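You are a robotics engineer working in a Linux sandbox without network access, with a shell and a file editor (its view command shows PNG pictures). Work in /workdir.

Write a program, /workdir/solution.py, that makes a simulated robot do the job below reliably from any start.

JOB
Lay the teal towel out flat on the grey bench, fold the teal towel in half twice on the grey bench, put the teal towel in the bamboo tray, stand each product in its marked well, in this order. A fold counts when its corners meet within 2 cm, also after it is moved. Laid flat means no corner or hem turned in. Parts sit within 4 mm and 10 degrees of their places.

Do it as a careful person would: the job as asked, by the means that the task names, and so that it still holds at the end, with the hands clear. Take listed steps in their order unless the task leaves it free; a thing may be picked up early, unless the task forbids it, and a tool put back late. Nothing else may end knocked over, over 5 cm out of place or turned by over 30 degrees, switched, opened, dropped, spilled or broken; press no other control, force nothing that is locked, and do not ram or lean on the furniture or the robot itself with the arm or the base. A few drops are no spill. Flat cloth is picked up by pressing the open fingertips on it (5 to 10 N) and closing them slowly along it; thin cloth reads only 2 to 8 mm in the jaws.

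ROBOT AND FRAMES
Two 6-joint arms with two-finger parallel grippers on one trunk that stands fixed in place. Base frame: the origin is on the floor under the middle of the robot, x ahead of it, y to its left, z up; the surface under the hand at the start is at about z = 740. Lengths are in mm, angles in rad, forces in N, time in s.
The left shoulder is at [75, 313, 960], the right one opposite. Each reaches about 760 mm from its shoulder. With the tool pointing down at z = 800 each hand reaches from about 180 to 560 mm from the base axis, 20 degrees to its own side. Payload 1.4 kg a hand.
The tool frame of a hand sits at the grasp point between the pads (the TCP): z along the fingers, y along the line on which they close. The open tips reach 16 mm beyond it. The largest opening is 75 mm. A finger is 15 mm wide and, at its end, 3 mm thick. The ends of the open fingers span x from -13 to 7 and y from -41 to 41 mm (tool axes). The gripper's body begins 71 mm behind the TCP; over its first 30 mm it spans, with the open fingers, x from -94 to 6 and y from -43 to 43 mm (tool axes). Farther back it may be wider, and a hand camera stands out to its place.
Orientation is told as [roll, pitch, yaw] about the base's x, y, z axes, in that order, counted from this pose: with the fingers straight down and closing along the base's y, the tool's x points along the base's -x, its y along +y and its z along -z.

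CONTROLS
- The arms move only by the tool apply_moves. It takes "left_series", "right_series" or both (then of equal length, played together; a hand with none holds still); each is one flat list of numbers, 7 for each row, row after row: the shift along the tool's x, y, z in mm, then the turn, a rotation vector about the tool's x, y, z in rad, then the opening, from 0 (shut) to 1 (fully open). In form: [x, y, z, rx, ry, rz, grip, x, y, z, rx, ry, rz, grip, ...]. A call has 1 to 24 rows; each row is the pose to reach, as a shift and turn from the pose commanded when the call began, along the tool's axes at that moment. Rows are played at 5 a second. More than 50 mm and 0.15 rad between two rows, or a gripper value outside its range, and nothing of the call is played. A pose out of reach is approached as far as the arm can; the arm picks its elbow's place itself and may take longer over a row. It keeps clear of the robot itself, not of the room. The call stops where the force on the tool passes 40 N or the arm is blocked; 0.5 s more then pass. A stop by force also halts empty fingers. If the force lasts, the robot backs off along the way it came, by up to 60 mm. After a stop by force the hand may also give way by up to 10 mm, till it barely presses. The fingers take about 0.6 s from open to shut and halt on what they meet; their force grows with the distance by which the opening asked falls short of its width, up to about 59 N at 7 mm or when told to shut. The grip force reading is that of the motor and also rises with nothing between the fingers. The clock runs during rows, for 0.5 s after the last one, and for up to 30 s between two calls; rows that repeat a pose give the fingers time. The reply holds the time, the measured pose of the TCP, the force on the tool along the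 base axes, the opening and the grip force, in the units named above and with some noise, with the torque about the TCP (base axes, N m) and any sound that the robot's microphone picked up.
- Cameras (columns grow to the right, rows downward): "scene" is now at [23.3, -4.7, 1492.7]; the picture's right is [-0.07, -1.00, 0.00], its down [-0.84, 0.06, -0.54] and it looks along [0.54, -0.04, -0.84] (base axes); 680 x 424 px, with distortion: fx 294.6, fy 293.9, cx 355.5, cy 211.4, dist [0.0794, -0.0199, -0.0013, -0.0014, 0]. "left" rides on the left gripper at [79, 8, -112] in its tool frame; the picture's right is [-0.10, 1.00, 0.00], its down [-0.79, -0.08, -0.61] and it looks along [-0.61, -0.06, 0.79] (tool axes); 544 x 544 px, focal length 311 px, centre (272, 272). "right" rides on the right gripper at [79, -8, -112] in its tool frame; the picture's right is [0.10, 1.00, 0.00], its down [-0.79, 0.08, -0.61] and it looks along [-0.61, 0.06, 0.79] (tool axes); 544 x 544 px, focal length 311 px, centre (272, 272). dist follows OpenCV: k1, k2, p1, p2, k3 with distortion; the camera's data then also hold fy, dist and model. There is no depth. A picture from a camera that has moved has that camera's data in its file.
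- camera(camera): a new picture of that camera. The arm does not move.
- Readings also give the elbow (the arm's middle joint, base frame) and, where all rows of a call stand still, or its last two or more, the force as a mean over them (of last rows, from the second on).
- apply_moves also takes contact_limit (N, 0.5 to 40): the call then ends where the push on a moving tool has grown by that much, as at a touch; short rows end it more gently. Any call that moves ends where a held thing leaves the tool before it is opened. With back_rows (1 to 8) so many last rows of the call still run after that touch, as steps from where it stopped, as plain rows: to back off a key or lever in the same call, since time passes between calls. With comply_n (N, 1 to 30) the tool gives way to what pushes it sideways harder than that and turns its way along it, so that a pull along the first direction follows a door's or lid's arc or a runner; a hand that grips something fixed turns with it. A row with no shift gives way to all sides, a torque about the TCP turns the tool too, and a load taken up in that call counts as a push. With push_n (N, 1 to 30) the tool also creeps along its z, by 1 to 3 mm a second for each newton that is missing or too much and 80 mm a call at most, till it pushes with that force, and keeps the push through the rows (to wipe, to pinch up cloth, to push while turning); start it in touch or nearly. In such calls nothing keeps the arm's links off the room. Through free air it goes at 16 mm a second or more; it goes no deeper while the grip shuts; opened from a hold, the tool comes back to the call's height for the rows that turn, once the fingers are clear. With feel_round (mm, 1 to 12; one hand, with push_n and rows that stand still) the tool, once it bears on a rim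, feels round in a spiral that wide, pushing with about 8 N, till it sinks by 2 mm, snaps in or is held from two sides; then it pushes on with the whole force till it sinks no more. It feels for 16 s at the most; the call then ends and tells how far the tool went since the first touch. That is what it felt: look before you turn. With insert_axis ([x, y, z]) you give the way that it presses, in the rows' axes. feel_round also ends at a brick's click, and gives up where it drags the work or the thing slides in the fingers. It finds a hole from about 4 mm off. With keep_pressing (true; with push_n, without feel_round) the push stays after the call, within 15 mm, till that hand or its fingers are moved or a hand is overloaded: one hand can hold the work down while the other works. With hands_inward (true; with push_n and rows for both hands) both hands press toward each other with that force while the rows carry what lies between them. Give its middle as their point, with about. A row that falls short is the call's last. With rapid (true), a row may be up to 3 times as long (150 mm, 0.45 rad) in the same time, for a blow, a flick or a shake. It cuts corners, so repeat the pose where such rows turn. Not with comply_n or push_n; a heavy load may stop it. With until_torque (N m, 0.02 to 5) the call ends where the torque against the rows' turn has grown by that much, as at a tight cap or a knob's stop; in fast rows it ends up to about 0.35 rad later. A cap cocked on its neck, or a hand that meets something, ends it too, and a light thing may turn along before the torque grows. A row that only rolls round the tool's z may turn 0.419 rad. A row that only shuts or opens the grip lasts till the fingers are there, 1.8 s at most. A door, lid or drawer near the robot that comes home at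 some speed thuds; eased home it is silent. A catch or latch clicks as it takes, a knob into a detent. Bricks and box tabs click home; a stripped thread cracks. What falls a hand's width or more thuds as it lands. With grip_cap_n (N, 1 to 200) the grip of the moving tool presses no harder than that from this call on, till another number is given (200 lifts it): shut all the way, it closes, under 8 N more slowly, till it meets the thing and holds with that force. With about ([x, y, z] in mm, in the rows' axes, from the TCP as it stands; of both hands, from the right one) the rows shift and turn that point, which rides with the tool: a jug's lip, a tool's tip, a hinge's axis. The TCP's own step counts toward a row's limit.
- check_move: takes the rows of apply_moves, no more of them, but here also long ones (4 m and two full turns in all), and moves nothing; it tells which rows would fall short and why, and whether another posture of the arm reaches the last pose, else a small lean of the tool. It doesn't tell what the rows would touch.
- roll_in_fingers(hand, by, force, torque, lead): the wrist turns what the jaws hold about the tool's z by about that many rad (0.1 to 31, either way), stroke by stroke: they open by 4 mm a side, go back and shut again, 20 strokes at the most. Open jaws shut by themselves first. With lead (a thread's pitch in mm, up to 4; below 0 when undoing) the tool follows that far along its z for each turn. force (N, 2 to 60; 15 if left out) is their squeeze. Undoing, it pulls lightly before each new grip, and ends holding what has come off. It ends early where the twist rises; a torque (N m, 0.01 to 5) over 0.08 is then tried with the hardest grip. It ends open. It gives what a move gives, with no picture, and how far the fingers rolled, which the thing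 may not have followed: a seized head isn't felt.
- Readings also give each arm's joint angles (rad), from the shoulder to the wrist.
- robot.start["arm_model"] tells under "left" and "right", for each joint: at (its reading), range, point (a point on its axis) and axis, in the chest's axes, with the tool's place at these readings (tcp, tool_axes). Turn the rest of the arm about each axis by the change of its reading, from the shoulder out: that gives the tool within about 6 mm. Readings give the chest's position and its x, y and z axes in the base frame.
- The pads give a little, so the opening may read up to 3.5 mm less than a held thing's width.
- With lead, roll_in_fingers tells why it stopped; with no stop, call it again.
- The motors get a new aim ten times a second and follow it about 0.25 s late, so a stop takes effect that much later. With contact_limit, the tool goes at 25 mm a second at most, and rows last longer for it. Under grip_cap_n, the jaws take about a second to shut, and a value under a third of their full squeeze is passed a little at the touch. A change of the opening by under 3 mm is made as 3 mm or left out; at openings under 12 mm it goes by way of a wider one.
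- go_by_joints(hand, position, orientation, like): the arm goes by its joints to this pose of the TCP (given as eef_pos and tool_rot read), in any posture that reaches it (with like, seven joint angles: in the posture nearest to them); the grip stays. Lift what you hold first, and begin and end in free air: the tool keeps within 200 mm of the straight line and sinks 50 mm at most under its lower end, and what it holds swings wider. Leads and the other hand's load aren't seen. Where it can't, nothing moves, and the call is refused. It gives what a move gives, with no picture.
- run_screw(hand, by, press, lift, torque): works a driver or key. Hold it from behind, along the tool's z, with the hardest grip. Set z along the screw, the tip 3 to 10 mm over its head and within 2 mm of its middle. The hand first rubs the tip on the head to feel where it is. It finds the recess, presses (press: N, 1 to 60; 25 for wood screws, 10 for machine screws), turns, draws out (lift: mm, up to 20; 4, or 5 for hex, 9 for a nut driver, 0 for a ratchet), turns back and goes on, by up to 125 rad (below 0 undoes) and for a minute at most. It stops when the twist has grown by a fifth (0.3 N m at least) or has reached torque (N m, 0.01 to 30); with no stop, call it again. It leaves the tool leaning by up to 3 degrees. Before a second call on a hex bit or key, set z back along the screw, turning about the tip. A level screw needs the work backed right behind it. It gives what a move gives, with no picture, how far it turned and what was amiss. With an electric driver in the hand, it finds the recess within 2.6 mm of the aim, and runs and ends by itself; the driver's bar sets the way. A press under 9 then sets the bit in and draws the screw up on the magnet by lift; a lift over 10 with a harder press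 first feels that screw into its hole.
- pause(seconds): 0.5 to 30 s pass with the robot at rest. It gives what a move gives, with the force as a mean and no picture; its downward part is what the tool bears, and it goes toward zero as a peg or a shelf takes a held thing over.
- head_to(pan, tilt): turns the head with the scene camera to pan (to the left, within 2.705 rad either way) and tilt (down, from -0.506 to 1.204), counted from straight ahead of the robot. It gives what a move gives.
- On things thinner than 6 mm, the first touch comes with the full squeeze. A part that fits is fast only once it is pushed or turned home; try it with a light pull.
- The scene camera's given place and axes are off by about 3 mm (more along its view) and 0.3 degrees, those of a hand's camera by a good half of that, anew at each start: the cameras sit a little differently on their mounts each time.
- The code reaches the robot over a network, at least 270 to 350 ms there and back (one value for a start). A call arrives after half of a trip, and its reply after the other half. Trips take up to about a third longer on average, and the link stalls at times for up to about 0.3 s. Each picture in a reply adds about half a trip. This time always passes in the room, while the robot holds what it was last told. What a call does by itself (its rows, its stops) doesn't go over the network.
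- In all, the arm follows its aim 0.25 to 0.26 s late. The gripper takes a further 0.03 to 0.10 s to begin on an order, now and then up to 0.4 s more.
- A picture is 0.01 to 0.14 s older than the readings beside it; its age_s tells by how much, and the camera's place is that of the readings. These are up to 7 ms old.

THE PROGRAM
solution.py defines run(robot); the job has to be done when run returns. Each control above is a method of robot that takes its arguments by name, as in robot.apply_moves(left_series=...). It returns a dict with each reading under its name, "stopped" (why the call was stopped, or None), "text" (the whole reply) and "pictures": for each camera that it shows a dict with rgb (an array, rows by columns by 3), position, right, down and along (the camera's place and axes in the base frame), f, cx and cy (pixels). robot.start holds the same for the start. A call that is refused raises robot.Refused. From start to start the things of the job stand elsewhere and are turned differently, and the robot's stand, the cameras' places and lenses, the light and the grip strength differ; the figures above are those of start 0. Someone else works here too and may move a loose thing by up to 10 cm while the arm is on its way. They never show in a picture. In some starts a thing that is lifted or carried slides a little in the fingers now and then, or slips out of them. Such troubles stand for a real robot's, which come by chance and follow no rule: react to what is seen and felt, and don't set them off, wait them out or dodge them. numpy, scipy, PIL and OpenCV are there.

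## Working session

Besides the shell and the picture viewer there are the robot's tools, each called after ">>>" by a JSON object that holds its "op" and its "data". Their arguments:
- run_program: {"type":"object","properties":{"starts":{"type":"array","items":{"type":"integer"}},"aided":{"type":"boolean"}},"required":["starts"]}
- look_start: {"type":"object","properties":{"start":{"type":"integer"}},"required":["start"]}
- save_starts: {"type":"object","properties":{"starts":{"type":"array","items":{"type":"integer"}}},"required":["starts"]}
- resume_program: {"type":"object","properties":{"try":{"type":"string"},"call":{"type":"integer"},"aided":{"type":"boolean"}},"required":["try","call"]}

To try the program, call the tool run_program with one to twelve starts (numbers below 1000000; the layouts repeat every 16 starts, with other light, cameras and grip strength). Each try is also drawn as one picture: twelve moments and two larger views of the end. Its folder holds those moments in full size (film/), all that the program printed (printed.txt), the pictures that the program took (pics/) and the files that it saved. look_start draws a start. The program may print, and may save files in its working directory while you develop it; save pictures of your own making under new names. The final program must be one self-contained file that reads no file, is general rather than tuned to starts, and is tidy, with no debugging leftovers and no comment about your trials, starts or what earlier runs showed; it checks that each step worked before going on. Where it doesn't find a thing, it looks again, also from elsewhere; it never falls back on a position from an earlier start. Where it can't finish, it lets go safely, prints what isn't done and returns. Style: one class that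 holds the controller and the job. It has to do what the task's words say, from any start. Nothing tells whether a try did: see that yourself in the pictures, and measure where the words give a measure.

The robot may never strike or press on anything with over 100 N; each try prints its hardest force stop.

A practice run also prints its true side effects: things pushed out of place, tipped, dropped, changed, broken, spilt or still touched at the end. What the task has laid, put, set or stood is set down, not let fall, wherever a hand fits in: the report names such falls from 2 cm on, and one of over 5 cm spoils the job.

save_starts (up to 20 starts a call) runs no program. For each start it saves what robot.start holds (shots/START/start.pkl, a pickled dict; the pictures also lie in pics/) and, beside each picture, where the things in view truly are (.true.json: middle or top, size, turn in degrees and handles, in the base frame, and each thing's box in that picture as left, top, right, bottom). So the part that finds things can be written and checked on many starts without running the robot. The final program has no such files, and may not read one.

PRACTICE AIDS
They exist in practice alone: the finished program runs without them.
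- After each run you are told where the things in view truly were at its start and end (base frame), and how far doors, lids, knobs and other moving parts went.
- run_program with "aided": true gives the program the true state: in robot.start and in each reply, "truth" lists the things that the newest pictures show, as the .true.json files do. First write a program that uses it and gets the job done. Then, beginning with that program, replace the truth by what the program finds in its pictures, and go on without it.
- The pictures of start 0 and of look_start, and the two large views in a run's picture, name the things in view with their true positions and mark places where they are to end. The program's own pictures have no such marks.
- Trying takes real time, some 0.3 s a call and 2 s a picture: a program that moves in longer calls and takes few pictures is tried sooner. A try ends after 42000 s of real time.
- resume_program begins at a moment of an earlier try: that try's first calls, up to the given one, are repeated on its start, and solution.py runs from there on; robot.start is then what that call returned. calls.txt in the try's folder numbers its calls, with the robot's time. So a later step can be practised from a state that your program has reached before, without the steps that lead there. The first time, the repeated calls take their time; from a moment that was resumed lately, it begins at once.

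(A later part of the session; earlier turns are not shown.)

```bash
cd /workdir; cat src/e_cloth.py
```

```text
    # -------------------------------------------------------------- handling the towel

    def wooden(self, view):
        """Points on the wooden things near the robot: the tray, and the board that the goods stand on."""
        grid = ground(200, 565, -500, 450, BENCH + 8, 2)
        red, _, blue = np.moveaxis(sample(view["rgb"], project(view, grid)), -1, 0)
        return grid[cv2.morphologyEx((red > 1.5 * blue + 0.1).astype("u1"), cv2.MORPH_OPEN, np.ones((3, 3))) > 0]

    def find_lane(self, view):
        """The middle of the free strip of bench between the tray and the goods."""
        right = placed(self.things["tray"], [(x, y, 0) for x in (-120, 120) for y in (-120, 120)])[:, 1].max()
        left = min((y for _, y, _ in self.wooden(view) if y > right + 100), default=450)
        margin = min(175, (left - right) / 2)
        return np.clip(-60, right + margin, left - margin)

    def free_spot(self, point):
        """Whether the fingers can pinch at a point and keep clear of the tray's rim, the caddy and the goods."""
        tray, caddy = (abs(relative(self.things[name], point)[:2]) for name in ("tray", "caddy"))
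        return abs(tray.max() - 120) > 32 and (caddy - (100, 65)).max() > 32 and point[1] < self.lane + 165

    def pinch_pose(self, hand, point, yaw):
        """The tool's orientation for a pinch at a point, as upright as there is room for; None if there is none."""
        def room(tilt):
            poses = [by_tips(point + lift * UP, facing(yaw, tilt)) for lift in (-10, 70)]
            return min(min(self.room(hand, *pose), self.apart({hand: pose}) / 2) for pose in poses)

        best = max(range(-30, 41, 10), key=lambda tilt: min(room(tilt), 10) - abs(tilt) / 10)
        return facing(yaw, best) if room(best) > 2 else None

    def press(self, spots, opening, depth=14):
        """Set the fingertips down on the cloth, each hand at its (point, rotation), and press with some 8 N. Near its
        base an arm is stiffer, so it goes less deep there, and it eases off where it still presses too hard."""
        self.move({hand: [by_tips(p + 14 * UP, R)] for hand, (p, R) in spots.items()}, opening=opening)
        soft = {hand: np.clip(np.linalg.norm((p - arm_base(hand))[:2]) / 330, 0.75, 1) for hand, (p, _) in spots.items()}
        self.move({hand: [by_tips(p + at_height(p - self.tips(hand), -depth * soft[hand]), R)]
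                   for hand, (p, R) in spots.items()}, step=8)
        spare = {hand: (self.pose(hand)[0] - self.aim(hand)[0])[2] * (1 - 8 / force)
                 for hand in spots if (force := self.reading[hand + "_contact_force"][2]) > 13}
        if spare:
            self.move({hand: [self.aim(hand, by * UP)] for hand, by in spare.items()})

    def pinch(self, spots, opening, depth=14, sweeps=None):
        """Press the open fingers on the cloth and close them slowly along it. With a sweep (direction, roll) the
        leading finger stays where it is, and the hand rolls on so that the other one keeps down on the bench."""
        self.press(spots, opening, depth)
        pressed = {hand: self.aim(hand) for hand in spots}

        def row(hand, index, gap):
            p, R = pressed[hand]
            direction, roll = sweeps[hand] if sweeps else (np.zeros(3), 0)
            closed = (opening - max(gap, 6)) / 2
            share = min(1, (opening / max(gap, 6) - 1) / (opening / 20 - 1))
            tips = p + TIP * R[:, 2] + closed * direction - 0.6 * (index % 2) * UP
            return *by_tips(tips, leaning(R, bearing(direction), share * roll)), gap

        for _ in range(4):
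            if self.play({hand: [row(hand, i, gap) for i, gap in enumerate(
                    [*np.linspace(self.opening[hand], min(13, self.opening[hand]), 13)[1:], 0, 0])] for hand in spots}):
                break
            self.opening.update({hand: self.gap(hand) * (self.gap(hand) > 13) for hand in spots})
            self.move({hand: [row(hand, 0, self.gap(hand))[:2]] for hand in spots}, step=8)

    def holds(self, hand):
        return self.opening[hand] == 0 and self.gap(hand) > 0.5

    def set_opening(self, hands, opening):
        self.play({hand: [(*self.aim(hand), opening)] for hand in hands})

    def rise(self, hands, by=50):
        """Lift the hands, also where a first call ends because the fingers turn out to be empty."""
        tops = [{hand: (self.tips(hand) + by * UP, self.aim(hand)[1]) for hand in hands}]
        return self.carry(tops, step=25, rest=0) or self.carry(tops, step=25, rest=0)

    def drape(self, stations, **options):
        """Carry the cloth through stations. Tells whether the hands got there and still hold it."""
        return self.carry(stations, **options) and all(self.holds(hand) for hand in stations[0])

    def let_go(self, hands=HANDS, opening=45):
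        self.set_opening(hands, opening)
        self.rise(hands, 60)
        self.park(hands)

    def snagged(self, view, hand):
        """Whether the towel hangs from a parked hand."""
        below = self.tips(hand) + ground(-50, 51, -50, 51, -50, 10)
        red, green, blue = np.moveaxis(sample(view["rgb"], project(view, below)), -1, 0)
        return ((green > 1.3 * red + 0.03) & (blue > 0.75 * green) & (blue < 1.2 * green)).mean() > 0.15

    def take_corner(self, hand, corner, grips):
        """Pinch a corner, seen as (point, inward bearing, merit), and lift it a little. Gives the twist of the grip
        that held, or None."""
        point, inward, merit = corner
        for inset, aside, twist, opening in grips:
            def spot():
                place = point + inset * heading(inward) - aside * SIDE[hand] * heading(inward + 90)
                return place, self.pinch_pose(hand, place, inward + twist * SIDE[hand])

            place, R = spot()
            if R is None:
                continue
            if self.pose(hand)[0][2] < 830:
                self.move({hand: [by_tips(place + 75 * UP, R)]}, opening=OPEN)
            elif not self.travel({hand: by_tips(place + 75 * UP, R)}, opening=OPEN):
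                return None
            near = [c for c in self.towel_corners(self.look(hand), point[2])
                    if np.linalg.norm(c[0] - point) < 25 and abs(wrapped(c[1] - inward)) < 30]
            if near:
                point, inward, _ = near[0]
            elif merit > 10:
                return None
            place, better = spot()
            self.pinch({hand: (place, R if better is None else better)}, opening)
            self.rise([hand], 45)
            if self.holds(hand):
                return twist
        return None

    def trail(self):
        """Draw the towel out over the lane by the right hand, so that it fans out from there. Except for the first
        time it hangs from the hand before, each time turned and let down differently. Tells if it is still held."""
        lane = self.lane * heading(90)
        way = [(lane + (300, -110, 845), facing(38)), (lane + (305, -169, 795), facing(60, 25))]
        if self.trails:
            down = [(480, -25, 940, 25), (420, -130, 835, 10)]
            if self.trails % 3 == 0:
                down = [(400, 45, 940, 20), (305, -30, 835, 5)]
            way = [(at_height(self.tips("right"), 940), self.aim("right")[1])]
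            R = facing(self.trails * 53 % 130 - 35)
            for *place, lean in [(450, 10, 1040, 40), (505, 65, 1130, 50), (500, 60, 1050, 42), *down,
                                 (300, -150, 775, 0)]:
                way.append((lane + place, leaning(R, bearing(lane + place - arm_base("right")), lean)))
        self.trails += 1
        return self.drape([{"right": spot} for spot in way], step=30)

    def next_corner(self, corners, least):
        """Of these corners the one that looks most like the other end of a hem that leads to the right hand, if it
        scores enough."""
        def score(corner):
            hem = (self.tips("right") - corner[0])[:2]
            return (corner[2] - 0.8 * abs(abs(wrapped(corner[1] - bearing(hem))) - 39)
                    - 0.4 * max(0, abs(np.linalg.norm(hem) - 235) - 15))

        return max((corner for corner in corners if score(corner) > least), key=score, default=None)

    def pinchable(self, view):
        """The towel's corners that lie clear of other things."""
        return [corner for corner in self.towel_corners(view) if self.free_spot(corner[0] + 26 * heading(corner[1]))]

    def spread(self, first, stacked=False):
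        """Take the towel by this corner, trail it till the next corner lies free, and hang it out by the two. Tells
        whether the towel was taken up at all."""
        flip = 180 * (abs(wrapped(first[1] - 35)) > 100)
        grips = [(17, 0, flip, 36), (24, 0, flip, 42), (33, 0, flip, 50), (40, 0, flip, 62)]
        twists = {"right": flip if stacked and self.take_top("right", first, flip)
                  else self.take_corner("right", first, grips[flip > 0 or not self.trails:])}
        self.robot.held(first)
        for tries in range(6 * self.holds("right")):
            if not self.trail():
                break
            corners = self.pinchable(self.look("scene"))
            second = self.next_corner(corners, -6 - 3 * tries)
            self.robot.hung(second)
            if second:
                flip = 180 * (abs(wrapped(second[1] + 35)) > 100)
                grips = [(30, 12, 45, 44), (30, 12, 45, 48), (33, 0, 0, 54)] if not flip else [(26, 0, 180, 44)] * 2
                twists["left"] = self.take_corner("left", second, grips)
                self.robot.held(second)
                span = np.clip(np.linalg.norm(self.tips("left") - self.tips("right")) - 6, 210, 290)
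                if twists["left"] is not None and self.hang_out(twists, span):
                    return True
                self.let_go(["left"])
            elif any(merit > 22 for _, _, merit in corners) and (tries > 2 or first[2] < 10 or self.gap("right") > 6):
                break
        self.give_up()
        return twists["right"] is not None

    def give_up(self):
        """Lay what the hands hold of the towel down in the lane."""
        self.lay_down([{hand: (np.array([300, self.lane + 115 * SIDE[hand], 752]), self.aim(hand)[1])
                        for hand in HANDS if self.holds(hand)}])

    def take_top(self, hand, corner, twist):
        """Pinch only the top layer at a corner of the folded towel. Tells whether the hand holds it."""
        opening = 38 if corner[0][2] > BENCH + 18 else 41
        for _ in range(5):
            self.take_corner(hand, corner, [(42, 0, twist, opening)])
            self.robot.top(hand, opening)
            gap = self.gap(hand) * self.holds(hand)
            if 2.5 < gap < 5.8:
                return True
            if gap:
                self.shift([hand], -36 * UP, step=12)
                self.set_opening([hand], opening + 6)
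                self.rise([hand], 36)
            opening += 5 if gap < 4 else -7
        return False

    def unfold(self, quad, layers):
        """Open a towel that isn't folded well: take the two corners that lie uppermost, and hang it out by them."""
        ahead = bearing(quad[1] + quad[2] - quad[0] - quad[3])
        if layers == 2:
            held = self.take_top("right", (at_height(quad[0], BENCH + 10), ahead + 45, 0), 45)
        else:
            aside = at_height(quad[:2].mean(0), BENCH + 75), leaning(facing(ahead), 90, 28)
            held = (self.take_top("right", (at_height(quad[3], BENCH + 20), ahead - 45, 0), -45)
                    and self.drape([{"right": aside}], step=20))
        if not (held and self.take_top("left", (at_height(quad[3], BENCH + 5 + 2.5 * layers), ahead - 45, 0), 45)
                and self.hang_out(dict.fromkeys(HANDS, 45), 245)):
            self.give_up()

    def hang_out(self, twists, span, far=False):
        """Lift the towel by the two corners that the hands hold till it hangs free, and lay it down with them near
        the robot or far from it. The way down starts at a shallow slope, so that the lower hem trails and isn't
        tucked under. Tells whether the grips held."""
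        way = [(325, 865, 10), (470, 1045, 35), (590, 1050, 55), (520, 1000, 45), (300, 775, 10), (268, 749, -5)]
        if far:
            way = [(450, 850, 0), (330, 1045, 0), (212, 1050, -10), (285, 1000, -5), (505, 775, 0), (525, 751, 0)]
        turns = {hand: leaning(facing((0.45 * wrapped(2 * twists[hand]) - 51) * side), -90 * side, 14 * (not far))
                 for hand, side in SIDE.items()}
        stations = [{hand: (np.array([x, self.lane + 5 + span / 2 * SIDE[hand], z]), leaning(turns[hand], 0, lean))
                     for hand in HANDS} for x, z, lean in way]
        middle = sum(self.tips(hand) + stations[0][hand][0] for hand in HANDS) / 4
        half = unit(unit(self.tips("left") - self.tips("right")) + heading(90)) * span / 2
        turning = {hand: (middle + side * half, halfway(self.aim(hand)[1], turns[hand])) for hand, side in SIDE.items()}
        self.carry([turning, *stations[:3]], step=30, rest=5)
        if self.holds("right") and not self.holds("left"):
            return False
        self.lay_down(stations[3:])
        self.hung_far = far
        return True

    def lay_down(self, stations):
        """Lay the hanging towel down along stations, also if one hand has lost it, and let go."""
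        if stations[0] and not self.carry(stations, step=20):
            self.carry(stations[len(stations) > 1:], step=20)
        self.let_go()

    def free_hems(self, view):
        """The hems that lie free, each as its right and its left end as seen from outside. The surest come first,
        and those that lie opposite the one by which the towel last hung."""
        outline, hems = self.towel_outline(view)[0], []
        for right, left in permutations(self.towel_corners(view), 2):
            hem = left[0] - right[0]
            askew = abs(wrapped(bearing(hem) - np.array([right[1], left[1]]) - (45, 135))).max()
            bulge = np.cross(unit(hem), outline - right[0])[:, 2].max()
            flaws = 0.5 * askew + 0.4 * max(0, abs(np.linalg.norm(hem) - 305) - 15) + 0.5 * max(0, bulge - 10)
            doubt, (ahead, across, _) = flaws - min(right[2], left[2]), unit(hem)
            if doubt < 15:
                doubt += 0.4 * max(0, TOWEL - np.linalg.norm(hem)) + 6 * abs(ahead)
                hems.append((doubt + across * (-5 if self.hung_far else 5), right[0], left[0]))
        return [ends for _, *ends in sorted(hems, key=lambda hem: hem[0])]

    def hem_grip(self, hand, end, along, inwards, far):
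        """How a hand can take the end of a hem: a grip, its twist, and how far along the hem there is room for it."""
        turned = not far and abs(wrapped(bearing(inwards) - bearing(end - arm_base(hand)))) > 85
        grip, twist = ((end, inwards, along), 45) if turned else ((end, along, inwards), -45)
        for by in range(0, 71, 10):
            point = np.maximum(end + 22 * along + (by + 22) * inwards, (NEAREST, -np.inf, 0))
            poses = (self.eased(hand, point, facing(bearing(grip[2]), tilt)) for tilt in (0, -25))
            if self.free_spot(point) and any(self.room(hand, *pose) > 2 for pose in poses):
                return grip, twist, by * inwards
        return None

    def redrape(self, right, left):
        """Take a hem by its two ends, and hang the towel out by it. Tells whether the hem could be taken."""
        along = np.cross(unit(left - right), UP)
        for far in [False, True] if abs(along[0]) < 0.3 else [along[0] < 0]:
            ends = dict(zip(HANDS, (right, left) if far else (left, right)))
            ways = [self.hem_grip(hand, end, along, unit(left + right - 2 * end), far) for hand, end in ends.items()]
            if all(ways):
                break
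        else:
            return False
        grips, twists, shifts = (dict(zip(HANDS, column)) for column in zip(*ways))
        if self.take_edge(grips, 1, shifts) is None:
            self.let_go()
            return False
        self.robot.p('DRAPE', bearing(along), twists, [np.linalg.norm(s) for s in shifts.values()], far)
        if not self.hang_out(twists, TOWEL - 46 - sum(map(np.linalg.norm, shifts.values())), far):
            self.give_up()
        return True

    def smooth(self, quad):
        """Draw the two near corners towards the robot and apart, with the shut fingers pressing on them."""
        spots = {hand: (corner + 28 * unit(quad.mean(0) - corner), SMOOTHING[hand])
                 for hand, corner in (("right", quad[0]), ("left", quad[3]))}
        if self.travel({hand: by_tips(p + 50 * UP, R) for hand, (p, R) in spots.items()}, opening=0):
            self.press(spots, 0, 12)
            self.move({hand: [by_tips((232, self.lane + 141 * SIDE[hand], CLOTH - 13), SMOOTHING[hand])]
                       for hand in HANDS}, step=10)
            self.rise(HANDS, 60)

    def towel_middle(self, view):
        """The point deepest inside the towel's outline where it can be pinched."""
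        outline = self.towel_outline(view)[0]
        spots = ((outline[::40] + outline[::40, None]) / 2).reshape(-1, 3)
        return max(spots, key=lambda spot: cv2.pointPolygonTest(outline[:, :2].astype("f4"), tuple(spot[:2]), True)
                   - 99 * (not self.free_spot(spot)))

    def lies_flat(self, view):
        """Whether the towel lies open in the lane, with whole sides and sharp corners."""
        quad, sides, area = self.towel_quad(view)
        sharp = [point for point, _, merit in self.towel_corners(view) if merit > 8]
        return (area > 0.955 and sides.min() > 296
                and all(any(np.linalg.norm(point - end) < 15 for point in sharp) for end in quad)
                and (abs(quad[[0, 3], :2] - [(220, self.lane - 157), (220, self.lane + 157)]) < 35).all())

    def lay_flat(self):
        """Get the towel to lie flat in the lane. Gives its corners."""
        touches = lifts = misses = 0
        for _ in range(60):
            view = self.overlook()
            if any(self.snagged(view, hand) for hand in HANDS):
                raise Unfinished("the towel is caught on a finger")
            quad, sides, area = self.towel_quad(view)
            self.robot.p('FLAT', round(area, 3), sides.round(), quad[[0, 3], :2].round().tolist())
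            if self.lies_flat(view):
                return quad
            if touches < (area > 0.8) + 1 * (area > 0.96):
                touches += 1
                self.smooth(quad)
                continue
            touches = 0
            if lifts < 10 * (area - 0.4) and any(self.redrape(*hem) for hem in self.free_hems(view)):
                lifts += 1
            else:
                corners = self.pinchable(view)
                corners.sort(key=lambda corner: abs(wrapped(corner[1] - 10)) / (12 + 9 * self.trails) - corner[2])
                corners = corners[:3] + [(self.towel_middle(view), 30, 0)]
                misses = 0 if self.spread(corners[misses % len(corners)]) else misses + 1
                lifts = 0
        raise Unfinished("the towel won't lie flat")

    def peel(self, along, across):
        """Raise the crease of a stack. The right hand leans back as it goes, so that the layers don't slide."""
        tips, R = self.tips("right"), facing(bearing(across))
        self.carry([{"right": (tips + ahead * along + lift * UP, leaning(R, bearing(along), lean))}
                    for ahead, lift, lean in ((3, 8, 25), (8, 22, -12))], step=12)

    def take_edge(self, grips, layers, shifts=None):
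        """Pinch and raise corners that lie in so many layers; a grip is (corner, along, across), two directions into
        the cloth, and the fingers close along the first. With shifts of the places to pinch, the towel needn't lie
        flat. Gives each hand's way across and its tilt, or None."""
        back, across_by, opening, roll, more_roll, least_tilt, least_gap = PINCHES[layers]
        holding = {}

        def sweep(hand, p, R):
            along = grips[hand][1]
            tips = p + TIP * R[:, 2] + opening / 2 * along
            return along, next((angle for angle in range(more_roll, 0, -2)
                                if self.room(hand, *by_tips(tips, leaning(R, bearing(along), angle))) > 1), 0)

        def spot(hand, height):
            corner, along, across = grips[hand]
            point = at_height(corner + back * along + across_by * across, BENCH + 4.5 * layers)
            point += shifts[hand] if shifts else 0
            point[0] = max(point[0], NEAREST)
            turns = [leaning(facing(bearing(across), tilt), bearing(along), roll)
                     for tilt in sorted(range(least_tilt, 41, 5), key=abs)]
            return point + height * UP, max(turns, key=lambda R: min(self.room(hand, *by_tips(point, R)), 3))

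        poses = self.station({hand: spot(hand, 60) for hand in grips})
        if shifts and self.apart(poses) < 25 or not self.travel(poses, opening=OPEN):
            return None
        for tries in range(3):
            empty = [hand for hand in grips if hand not in holding]
            for hand in empty:
                corner, along, across = grips[hand]
                view = self.look(hand)
                if shifts:
                    corner = next((p for p, _, _ in self.towel_corners(view) if np.linalg.norm(p - corner) < 25), corner)
                elif (corner := self.towel_end(view, corner, -along, across, 4.5 * layers)) is None:
                    return None
                grips[hand] = corner, along, across
            poses = self.station({hand: spot(hand, 0) for hand in grips})
            poses = {hand: poses[hand] for hand in empty}
            self.pinch({hand: (p + TIP * R[:, 2], R) for hand, (p, R) in poses.items()}, opening,
                       14 + 4 * (tries > 0 or layers == 4), {hand: sweep(hand, *pose) for hand, pose in poses.items()})
            taken = {hand: ((self.tips(hand) - grips[hand][0]) @ grips[hand][2],
                            np.degrees(np.arcsin(poses[hand][1][:, 2] @ grips[hand][2]))) for hand in empty}
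            if layers == 4:
                self.peel(*grips["right"][1:])
            else:
                self.rise(empty, 28)
            holding.update({hand: taken[hand] for hand in empty if self.holds(hand) and self.gap(hand) > least_gap})
            if len(holding) == len(grips):
                return holding
            empty = [hand for hand in empty if hand not in holding]
            for hand in filter(self.holds, empty):  # too few layers: lay them back
                self.move({hand: [(poses[hand][0] + 4 * UP, poses[hand][1])]}, step=10)
                self.set_opening([hand], opening)
                self.rise([hand], 28)
            self.shift(empty, 30 * UP, opening=OPEN)
            back, opening, roll = back + 2, min(OPEN, opening + min(3 * layers, 6)), roll + 3
        return None

    def fold(self, quad, layers):
        """Fold the far edge onto the near one."""
        along = unit(quad[0] + quad[3] - quad[1] - quad[2])
        across = {hand: SIDE[hand] * np.cross(UP, along) for hand in HANDS}
        holding = self.take_edge({"right": (quad[1], along, across["right"]),
                                  "left": (quad[2], along, across["left"])}, layers)
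        if holding is None:
            return self.let_go()
        if layers == 2: self.robot.p('FOLDGAP')
        x, y, _ = quad[[0, 3]].mean(0)  # the rising hands draw the towel off the robot and to the middle of the lane
        drawn = np.array([max(0, 280 - x), np.clip(self.lane + 8 - y, -18, 18) * (layers == 1), 0])
        ends = {"right": quad[0] + drawn, "left": quad[3] + drawn}
        span = np.linalg.norm(self.tips("left") - self.tips("right"))

        def station(before, height, trail):
            tips = {hand: at_height(ends[hand] - (short + before) * along + (holding[hand][0] + inwards) * across[hand],
                                    BENCH + 7 * layers + height) for hand, (short, inwards, _) in FOLDS[layers].items()}
            strain = max(0, np.linalg.norm(tips["left"] - tips["right"]) - span - 4)
            return {hand: (tips[hand] + strain / 2 * across[hand],
                           leaning(facing(bearing(across[hand]), holding[hand][1]), bearing(-along), trail))
                    for hand in HANDS}

        # The way down is steep, so that the flap doesn't drag the towel along, and ends with the hem lying flat.
        for way in ([(200, 80, 0), (178, 152, 0), (135, 122, 0), (95, 94, 0), (60, 70, 0)], [(25, 40, 20)],
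                    [(11, 22, 35), (0, 9 if layers == 1 else 4, 40)]):
            if not self.drape([station(*place) for place in way], step=12):
                self.carry([station(25, 40, 20), station(0, 12, 30)], step=12)
                break
            seen = {hand: self.towel_end(self.look(hand), ends[hand], along, across[hand], 4.5 * layers)
                    for hand in HANDS}
            moved = {hand: corner - ends[hand] for hand, corner in seen.items() if corner is not None}
            for hand in HANDS:
                ends[hand] = ends[hand] + moved.get(hand, sum(moved.values()))
                if hand in moved: self.robot.p('W', hand, ends[hand], None, (self.tips(hand) - ends[hand]).round(), np.round(holding[hand]))
        lack = {hand: FOLDS[layers][hand][2] - (self.pose(hand)[0] - self.aim(hand)[0])[2] for hand in HANDS}
        if max(lack.values()) > 2:
            self.move({hand: [self.aim(hand, -np.clip(1.2 * lack[hand], 0, 10) * UP)] for hand in HANDS}, step=4)
        # A double hem is let go with the lower finger still. A single one would flip back, so the upper one stays.
        way, retreat = ((-1, -1, 1.25), (26, 30, 25)) if layers == 1 else (1, (4, 18, 18))
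        aside = {hand: self.aim(hand)[1][:, 1] * np.sign(self.aim(hand)[1][2, 1]) * way for hand in HANDS}
        self.play({hand: [(*self.aim(hand, (gap - 5) / 2 * aside[hand]), gap) for gap in (12, 20, 28, 36, 44, 44)]
                   for hand in HANDS})
        self.carry([station(-ahead, *rest) for ahead, *rest in zip(retreat, (28, 43, 90), (33, 25, 10))], step=10)

    def slide(self, middle, goal, angle, via=None):
        """Press the open fingers on the middle of the folded towel, turn it by an angle and slide it to a goal; it
        may do the first of the turn at another point. The hand goes a little farther, as the arm and the cloth give."""
        stops = [middle, goal] if via is None else [middle, via, via, goal]
        stops[-1] = goal + unit(goal - stops[-2]) * min(12, np.linalg.norm(goal - stops[-2]))
        angle += np.clip(angle / 2, -13, 13)
        R = facing(35 - angle / 2)
        if self.travel(self.station({"right": (middle + 45 * UP, R)}), opening=OPEN):
            self.press({"right": (middle, R)}, OPEN, 9)
            z = self.aim("right")[0][2] - TIP
            self.carry([{"right": (at_height(stop, z), turn(np.radians(share * angle) * UP) @ R)}
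                        for stop, share in zip(stops[1:], (1,) if via is None else (0, 0.55, 1))], step=12)
            self.rise(["right"], 60)

    def stroke_stack(self, quad):
        """Hold the stack down where its creases meet and stroke its top layer out towards the loose corners."""
        out, side = unit(quad[3] - quad[2]), unit(quad[3] - quad[0])
        middle = at_height(quad.mean(0), BENCH + 20)
        way = [at_height(middle + ahead * out + aside * side, BENCH + z)
               for ahead, aside, z in ((0, 36, 30), (5, 38, 13), (76, 56, 13), (100, 62, 30))]
        R = leaning(facing(-30), bearing(-2 * out - side), 25)
        pin, pin_R = middle - 44 * (out + side), leaning(facing(45), bearing(out + side), 20)
        if self.travel(self.station({"right": (pin + 40 * UP, pin_R), "left": (way[0] + 30 * UP, R)}), opening=24):
            self.press({"right": (pin, self.eased("right", pin, pin_R)[1])}, 24, 22)
            self.carry([{"left": (p, R)} for p in way], step=8)
            self.rise(HANDS, 50)

    def tray_frame(self):
        """The tray's pose, with its y axis towards the lane."""
        x, y, yaw = self.things["tray"]
        return x, y, squared(yaw)

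    def put_in_tray(self, quad):
        """Take the stack by the middle of its second crease, which faces the tray, and draw it over the rim."""
        along, across = unit(quad[3] - quad[0]), unit(quad[1] - quad[0])
        holding = self.take_edge({"right": (quad[0], along, across)}, 4)
        if holding:
            tray = self.tray_frame()
            x, yaw = holding["right"][0] - TOWEL / 4, tray[2]
            way = [(at_height(self.tips("right"), 790), leaning(facing(bearing(across)), bearing(along), -12))]
            way += [(placed(tray, (x, y, z)), leaning(facing(yaw), yaw + 90, lean))
                    for y, z, lean in ((110, 820, -12), (-30, 805, -12), (-42, 778, -12), (-38, 770, 20))]
            self.drape([{"right": spot} for spot in way], step=12)
        self.let_go(["right"], 60)

    def push_stack(self, quad, to):
        """Push the stack in the tray by its crease towards the wall at its loose end, with the fingers going to a y of
        the tray's frame. They stay off the floor, or they would drag the tray along."""
        tray = self.tray_frame()
        crease, R = relative(tray, quad[:2]), facing(tray[2] - 90)
        x, y = crease[:, 0].mean(), max(crease[:, 1].min(), -83)
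        above, *way = placed(tray, [(x, y - 24, 785), (x, y - 12, 752), (x, to, 752), (x, to - 12, 754), (x, to - 12, 810)])
        if self.travel(self.station({"right": (above, R)}), opening=OPEN):
            lag = above - self.tips("right")
            self.carry([{"right": (p + lag, R)} for p in way], step=6)
```

```bash
cd /workdir; cat src/h_job.py
```

```text
    # -------------------------------------------------------------- the job

    def folded(self, view, layers):
        """The towel's corners, if its outline is that of a towel that lies in so many layers; else None."""
        quad, sides, area = self.towel_quad(view, layers)
        self.robot.tw(layers, quad, sides, area)
        wanted, slack = ((152, 152, 305, 305), 50) if layers == 2 else ((153,) * 4, 42)
        return quad if 0.88 < area * layers < 1.16 and abs(np.sort(sides) - wanted).max() < slack else None

    def peek(self, quad, index, layers, floor=BENCH):
        """Look straight down on a corner of the folded towel. Gives how far apart its layers' corners lie, the top
        layer's corner and the view."""
        quad = quad * (1, 1, 0) + (floor + 5 + 3 * layers) * UP
        out = bearing(quad[index] - arm_base("right"))
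        poses = [self.viewpoint("right", quad[index], 180, yaw - out, -10) for yaw in (0, -45, 90, 45, -90)]
        self.travel({"right": max(poses, key=lambda pose: min(self.room("right", *pose), 6))}, opening=OPEN)
        view = self.look("right")
        corners = self.layer_corners(view, quad, index)
        if corners is None:
            self.robot.gap(index, quad[0, 2], 999)
            return np.inf, quad[index], view
        spread = np.linalg.norm(corners[:, None] - corners, axis=2).max()
        self.robot.gap(index, quad[0, 2], spread * (1 - 0.04 * layers), 2 * np.linalg.norm(quad[index] - quad[index - 1]) - spread - (TOWEL - 23))
        return spread * (1 - 0.04 * layers), corners[-1], view  # the layers' thickness makes them look farther apart

    def fold_twice(self, quad, limit):
        """Fold the flat towel, turn the strip so that it points ahead, and fold it again, while all goes well."""
        self.fold(quad, 1)
        view = self.overlook()
        strip, wooden = self.folded(view, 2), self.wooden(view)
        if strip is None:
            return
        if any(self.peek(strip, index, 2)[0] > limit + 3 for index in (3, 0)):
            return self.unfold(strip, 2)
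        goal = np.array([354, self.lane - 55, strip[0, 2]])
        pivot = max((goal + (5, y, 0) for y in range(68, 35, -4)),  # where the strip has room to turn
                    key=lambda point: np.linalg.norm(wooden - point, axis=1).min(initial=188))
        for tries in range(5):
            ahead = strip[1] + strip[2] - strip[0] - strip[3]
            crosswise = np.linalg.norm(ahead) < 1.5 * TOWEL
            angle = -bearing(ahead) - 90 * crosswise
            if abs(angle) > 8 + 3 * tries or np.linalg.norm(strip.mean(0) - goal) > 20 + 3 * tries:
                self.slide(strip.mean(0) + UP, goal, angle, pivot if crosswise else None)
            else:
                self.fold(strip, 2)
            strip = self.folded(self.overlook(), 2)
            if strip is None:
                return

    def tidy(self, limit):
        """Stroke the twice folded towel if its loose corners need it, and open it again if they don't meet then.
        Tells whether they do."""
        for enough in (17, np.inf):
            stack = self.folded(self.overlook(), 4)
            if stack is None:
                return False
            gap, _, view = self.peek(stack, 3, 4)
            # A flap that overhangs hides the lowest corner, but it makes the stack longer.
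            hidden = 2 * np.linalg.norm(stack[3] - stack[2]) - 1.2 * gap - (TOWEL - 17)
            gap = np.inf if self.flap_on_top(view, stack, 3) else max(gap, hidden)
            if not enough < gap < 45:
                break
            self.stroke_stack(stack)
        if gap > limit:
            self.unfold(stack, 4)
        return gap <= limit

    def find_stack(self, loose):
        """The corners of the twice folded towel, with the one that lies towards a bearing third; None if it isn't one."""
        stack = self.folded(self.survey(["tray"]), 4)
        return None if stack is None else np.roll(stack, 2 - (stack @ heading(loose)).argmax(), 0)

    def even_out(self, stack, limit):
        """Push the stack in the tray till all its layers have come to the wall. Gives how far apart its corners lie
        then. If that is over the limit, the towel is spread out again."""
        to = -29
        for _ in range(3):
            self.robot.p('PUSH')
            self.push_stack(stack, to)
            stack = self.find_stack(45 + self.tray_frame()[2])
            if stack is None:
                return np.inf
            gap, top, view = self.peek(stack, 2, 4, TRAY_FLOOR)
            self.fit([view], ["tray"], (14, 8, 5, 3))
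            short = 105 - relative(self.tray_frame(), top)[1]
            self.robot.p('WALL', 105 - short)
            if short < 5:
                break
            to += min(short, 18)
        gap = max(gap, 3 - short)  # a top layer that passes the rim hides the others
        if gap > limit:
            self.spread((at_height(stack[2], TRAY_FLOOR + 20), bearing(stack[0] - stack[2]), 10), stacked=True)
        return gap

    def stow(self, limit):
        """Turn the stack's second crease to the tray, and put the stack in. Gives how far apart its corners lie
        there, infinitely far if it didn't get there."""
        loose = 135  # the bearing of the loose corners from the stack's middle
        slides = 0
        for _ in range(7):
            stack = self.find_stack(loose)
            if stack is None:
                break
            middle, (x, y, yaw) = at_height(stack.mean(0), BENCH + 17), self.tray_frame()
            if abs(relative((x, y, yaw), stack)[:, :2]).max() < 124:
                return self.even_out(stack, limit)
            if abs(middle[1] - self.lane) > 130:
                break
            beside = x - (self.lane - y) * np.tan(np.radians(yaw))
            goal = np.array([np.clip(beside, 330, 430), self.lane, middle[2]])
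            loose = 45 + 0.7 * yaw
            angle = wrapped(loose - 45 - bearing(stack[1] + stack[2] - stack[0] - stack[3]))
            if abs(angle) > 10 + 3 * slides or np.linalg.norm(middle - goal) > 25 + 6 * slides:
                slides += 1
                self.slide(middle, goal, angle)
            else:
                self.put_in_tray(stack)
        return np.inf

    def do_towel(self):
        """Lay the towel flat, fold it twice and put it in the tray; where that goes wrong, open it and begin anew.
        Tells whether its corners meet."""
        for attempt in range(ATTEMPTS):
            limit = NEAT if attempt < ATTEMPTS - 2 and self.reading["clock"] < PATIENCE else 2 * NEAT
            self.lane = self.find_lane(self.survey(["tray"]))
            self.fold_twice(self.lay_flat(), limit)
            gap = self.stow(limit) if self.tidy(limit) else np.inf
            if gap <= limit:
                return gap <= NEAT
            self.robot.again()
        raise Unfinished("the towel isn't folded and in the tray")

    def stop_safely(self):
        """Set down what the hands hold, and take them away."""
        if self.taken_at is not None:
            self.set_down(self.taken_at)
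        self.lay_down([{hand: (at_height(self.tips(hand), CLOTH + 10), self.aim(hand)[1])
                        for hand in HANDS if self.holds(hand)}])

    def run(self):
        left_to_do = ["fold the towel and put it in the tray", "stand the products in their wells"]
        try:
            self.calibrate()
            neat = self.do_towel()
            left_to_do[:1] = [] if neat else ["make the towel's corners meet within 2 cm"]
            self.stand_products()
            left_to_do.pop()
            self.park()
        except (Unfinished, self.robot.Refused) as trouble:
            print("Stopped:", trouble)
            with suppress(self.robot.Refused):
                self.stop_safely()
        print("Not done: " + "; ".join(left_to_do) if left_to_do else "Done.")
```

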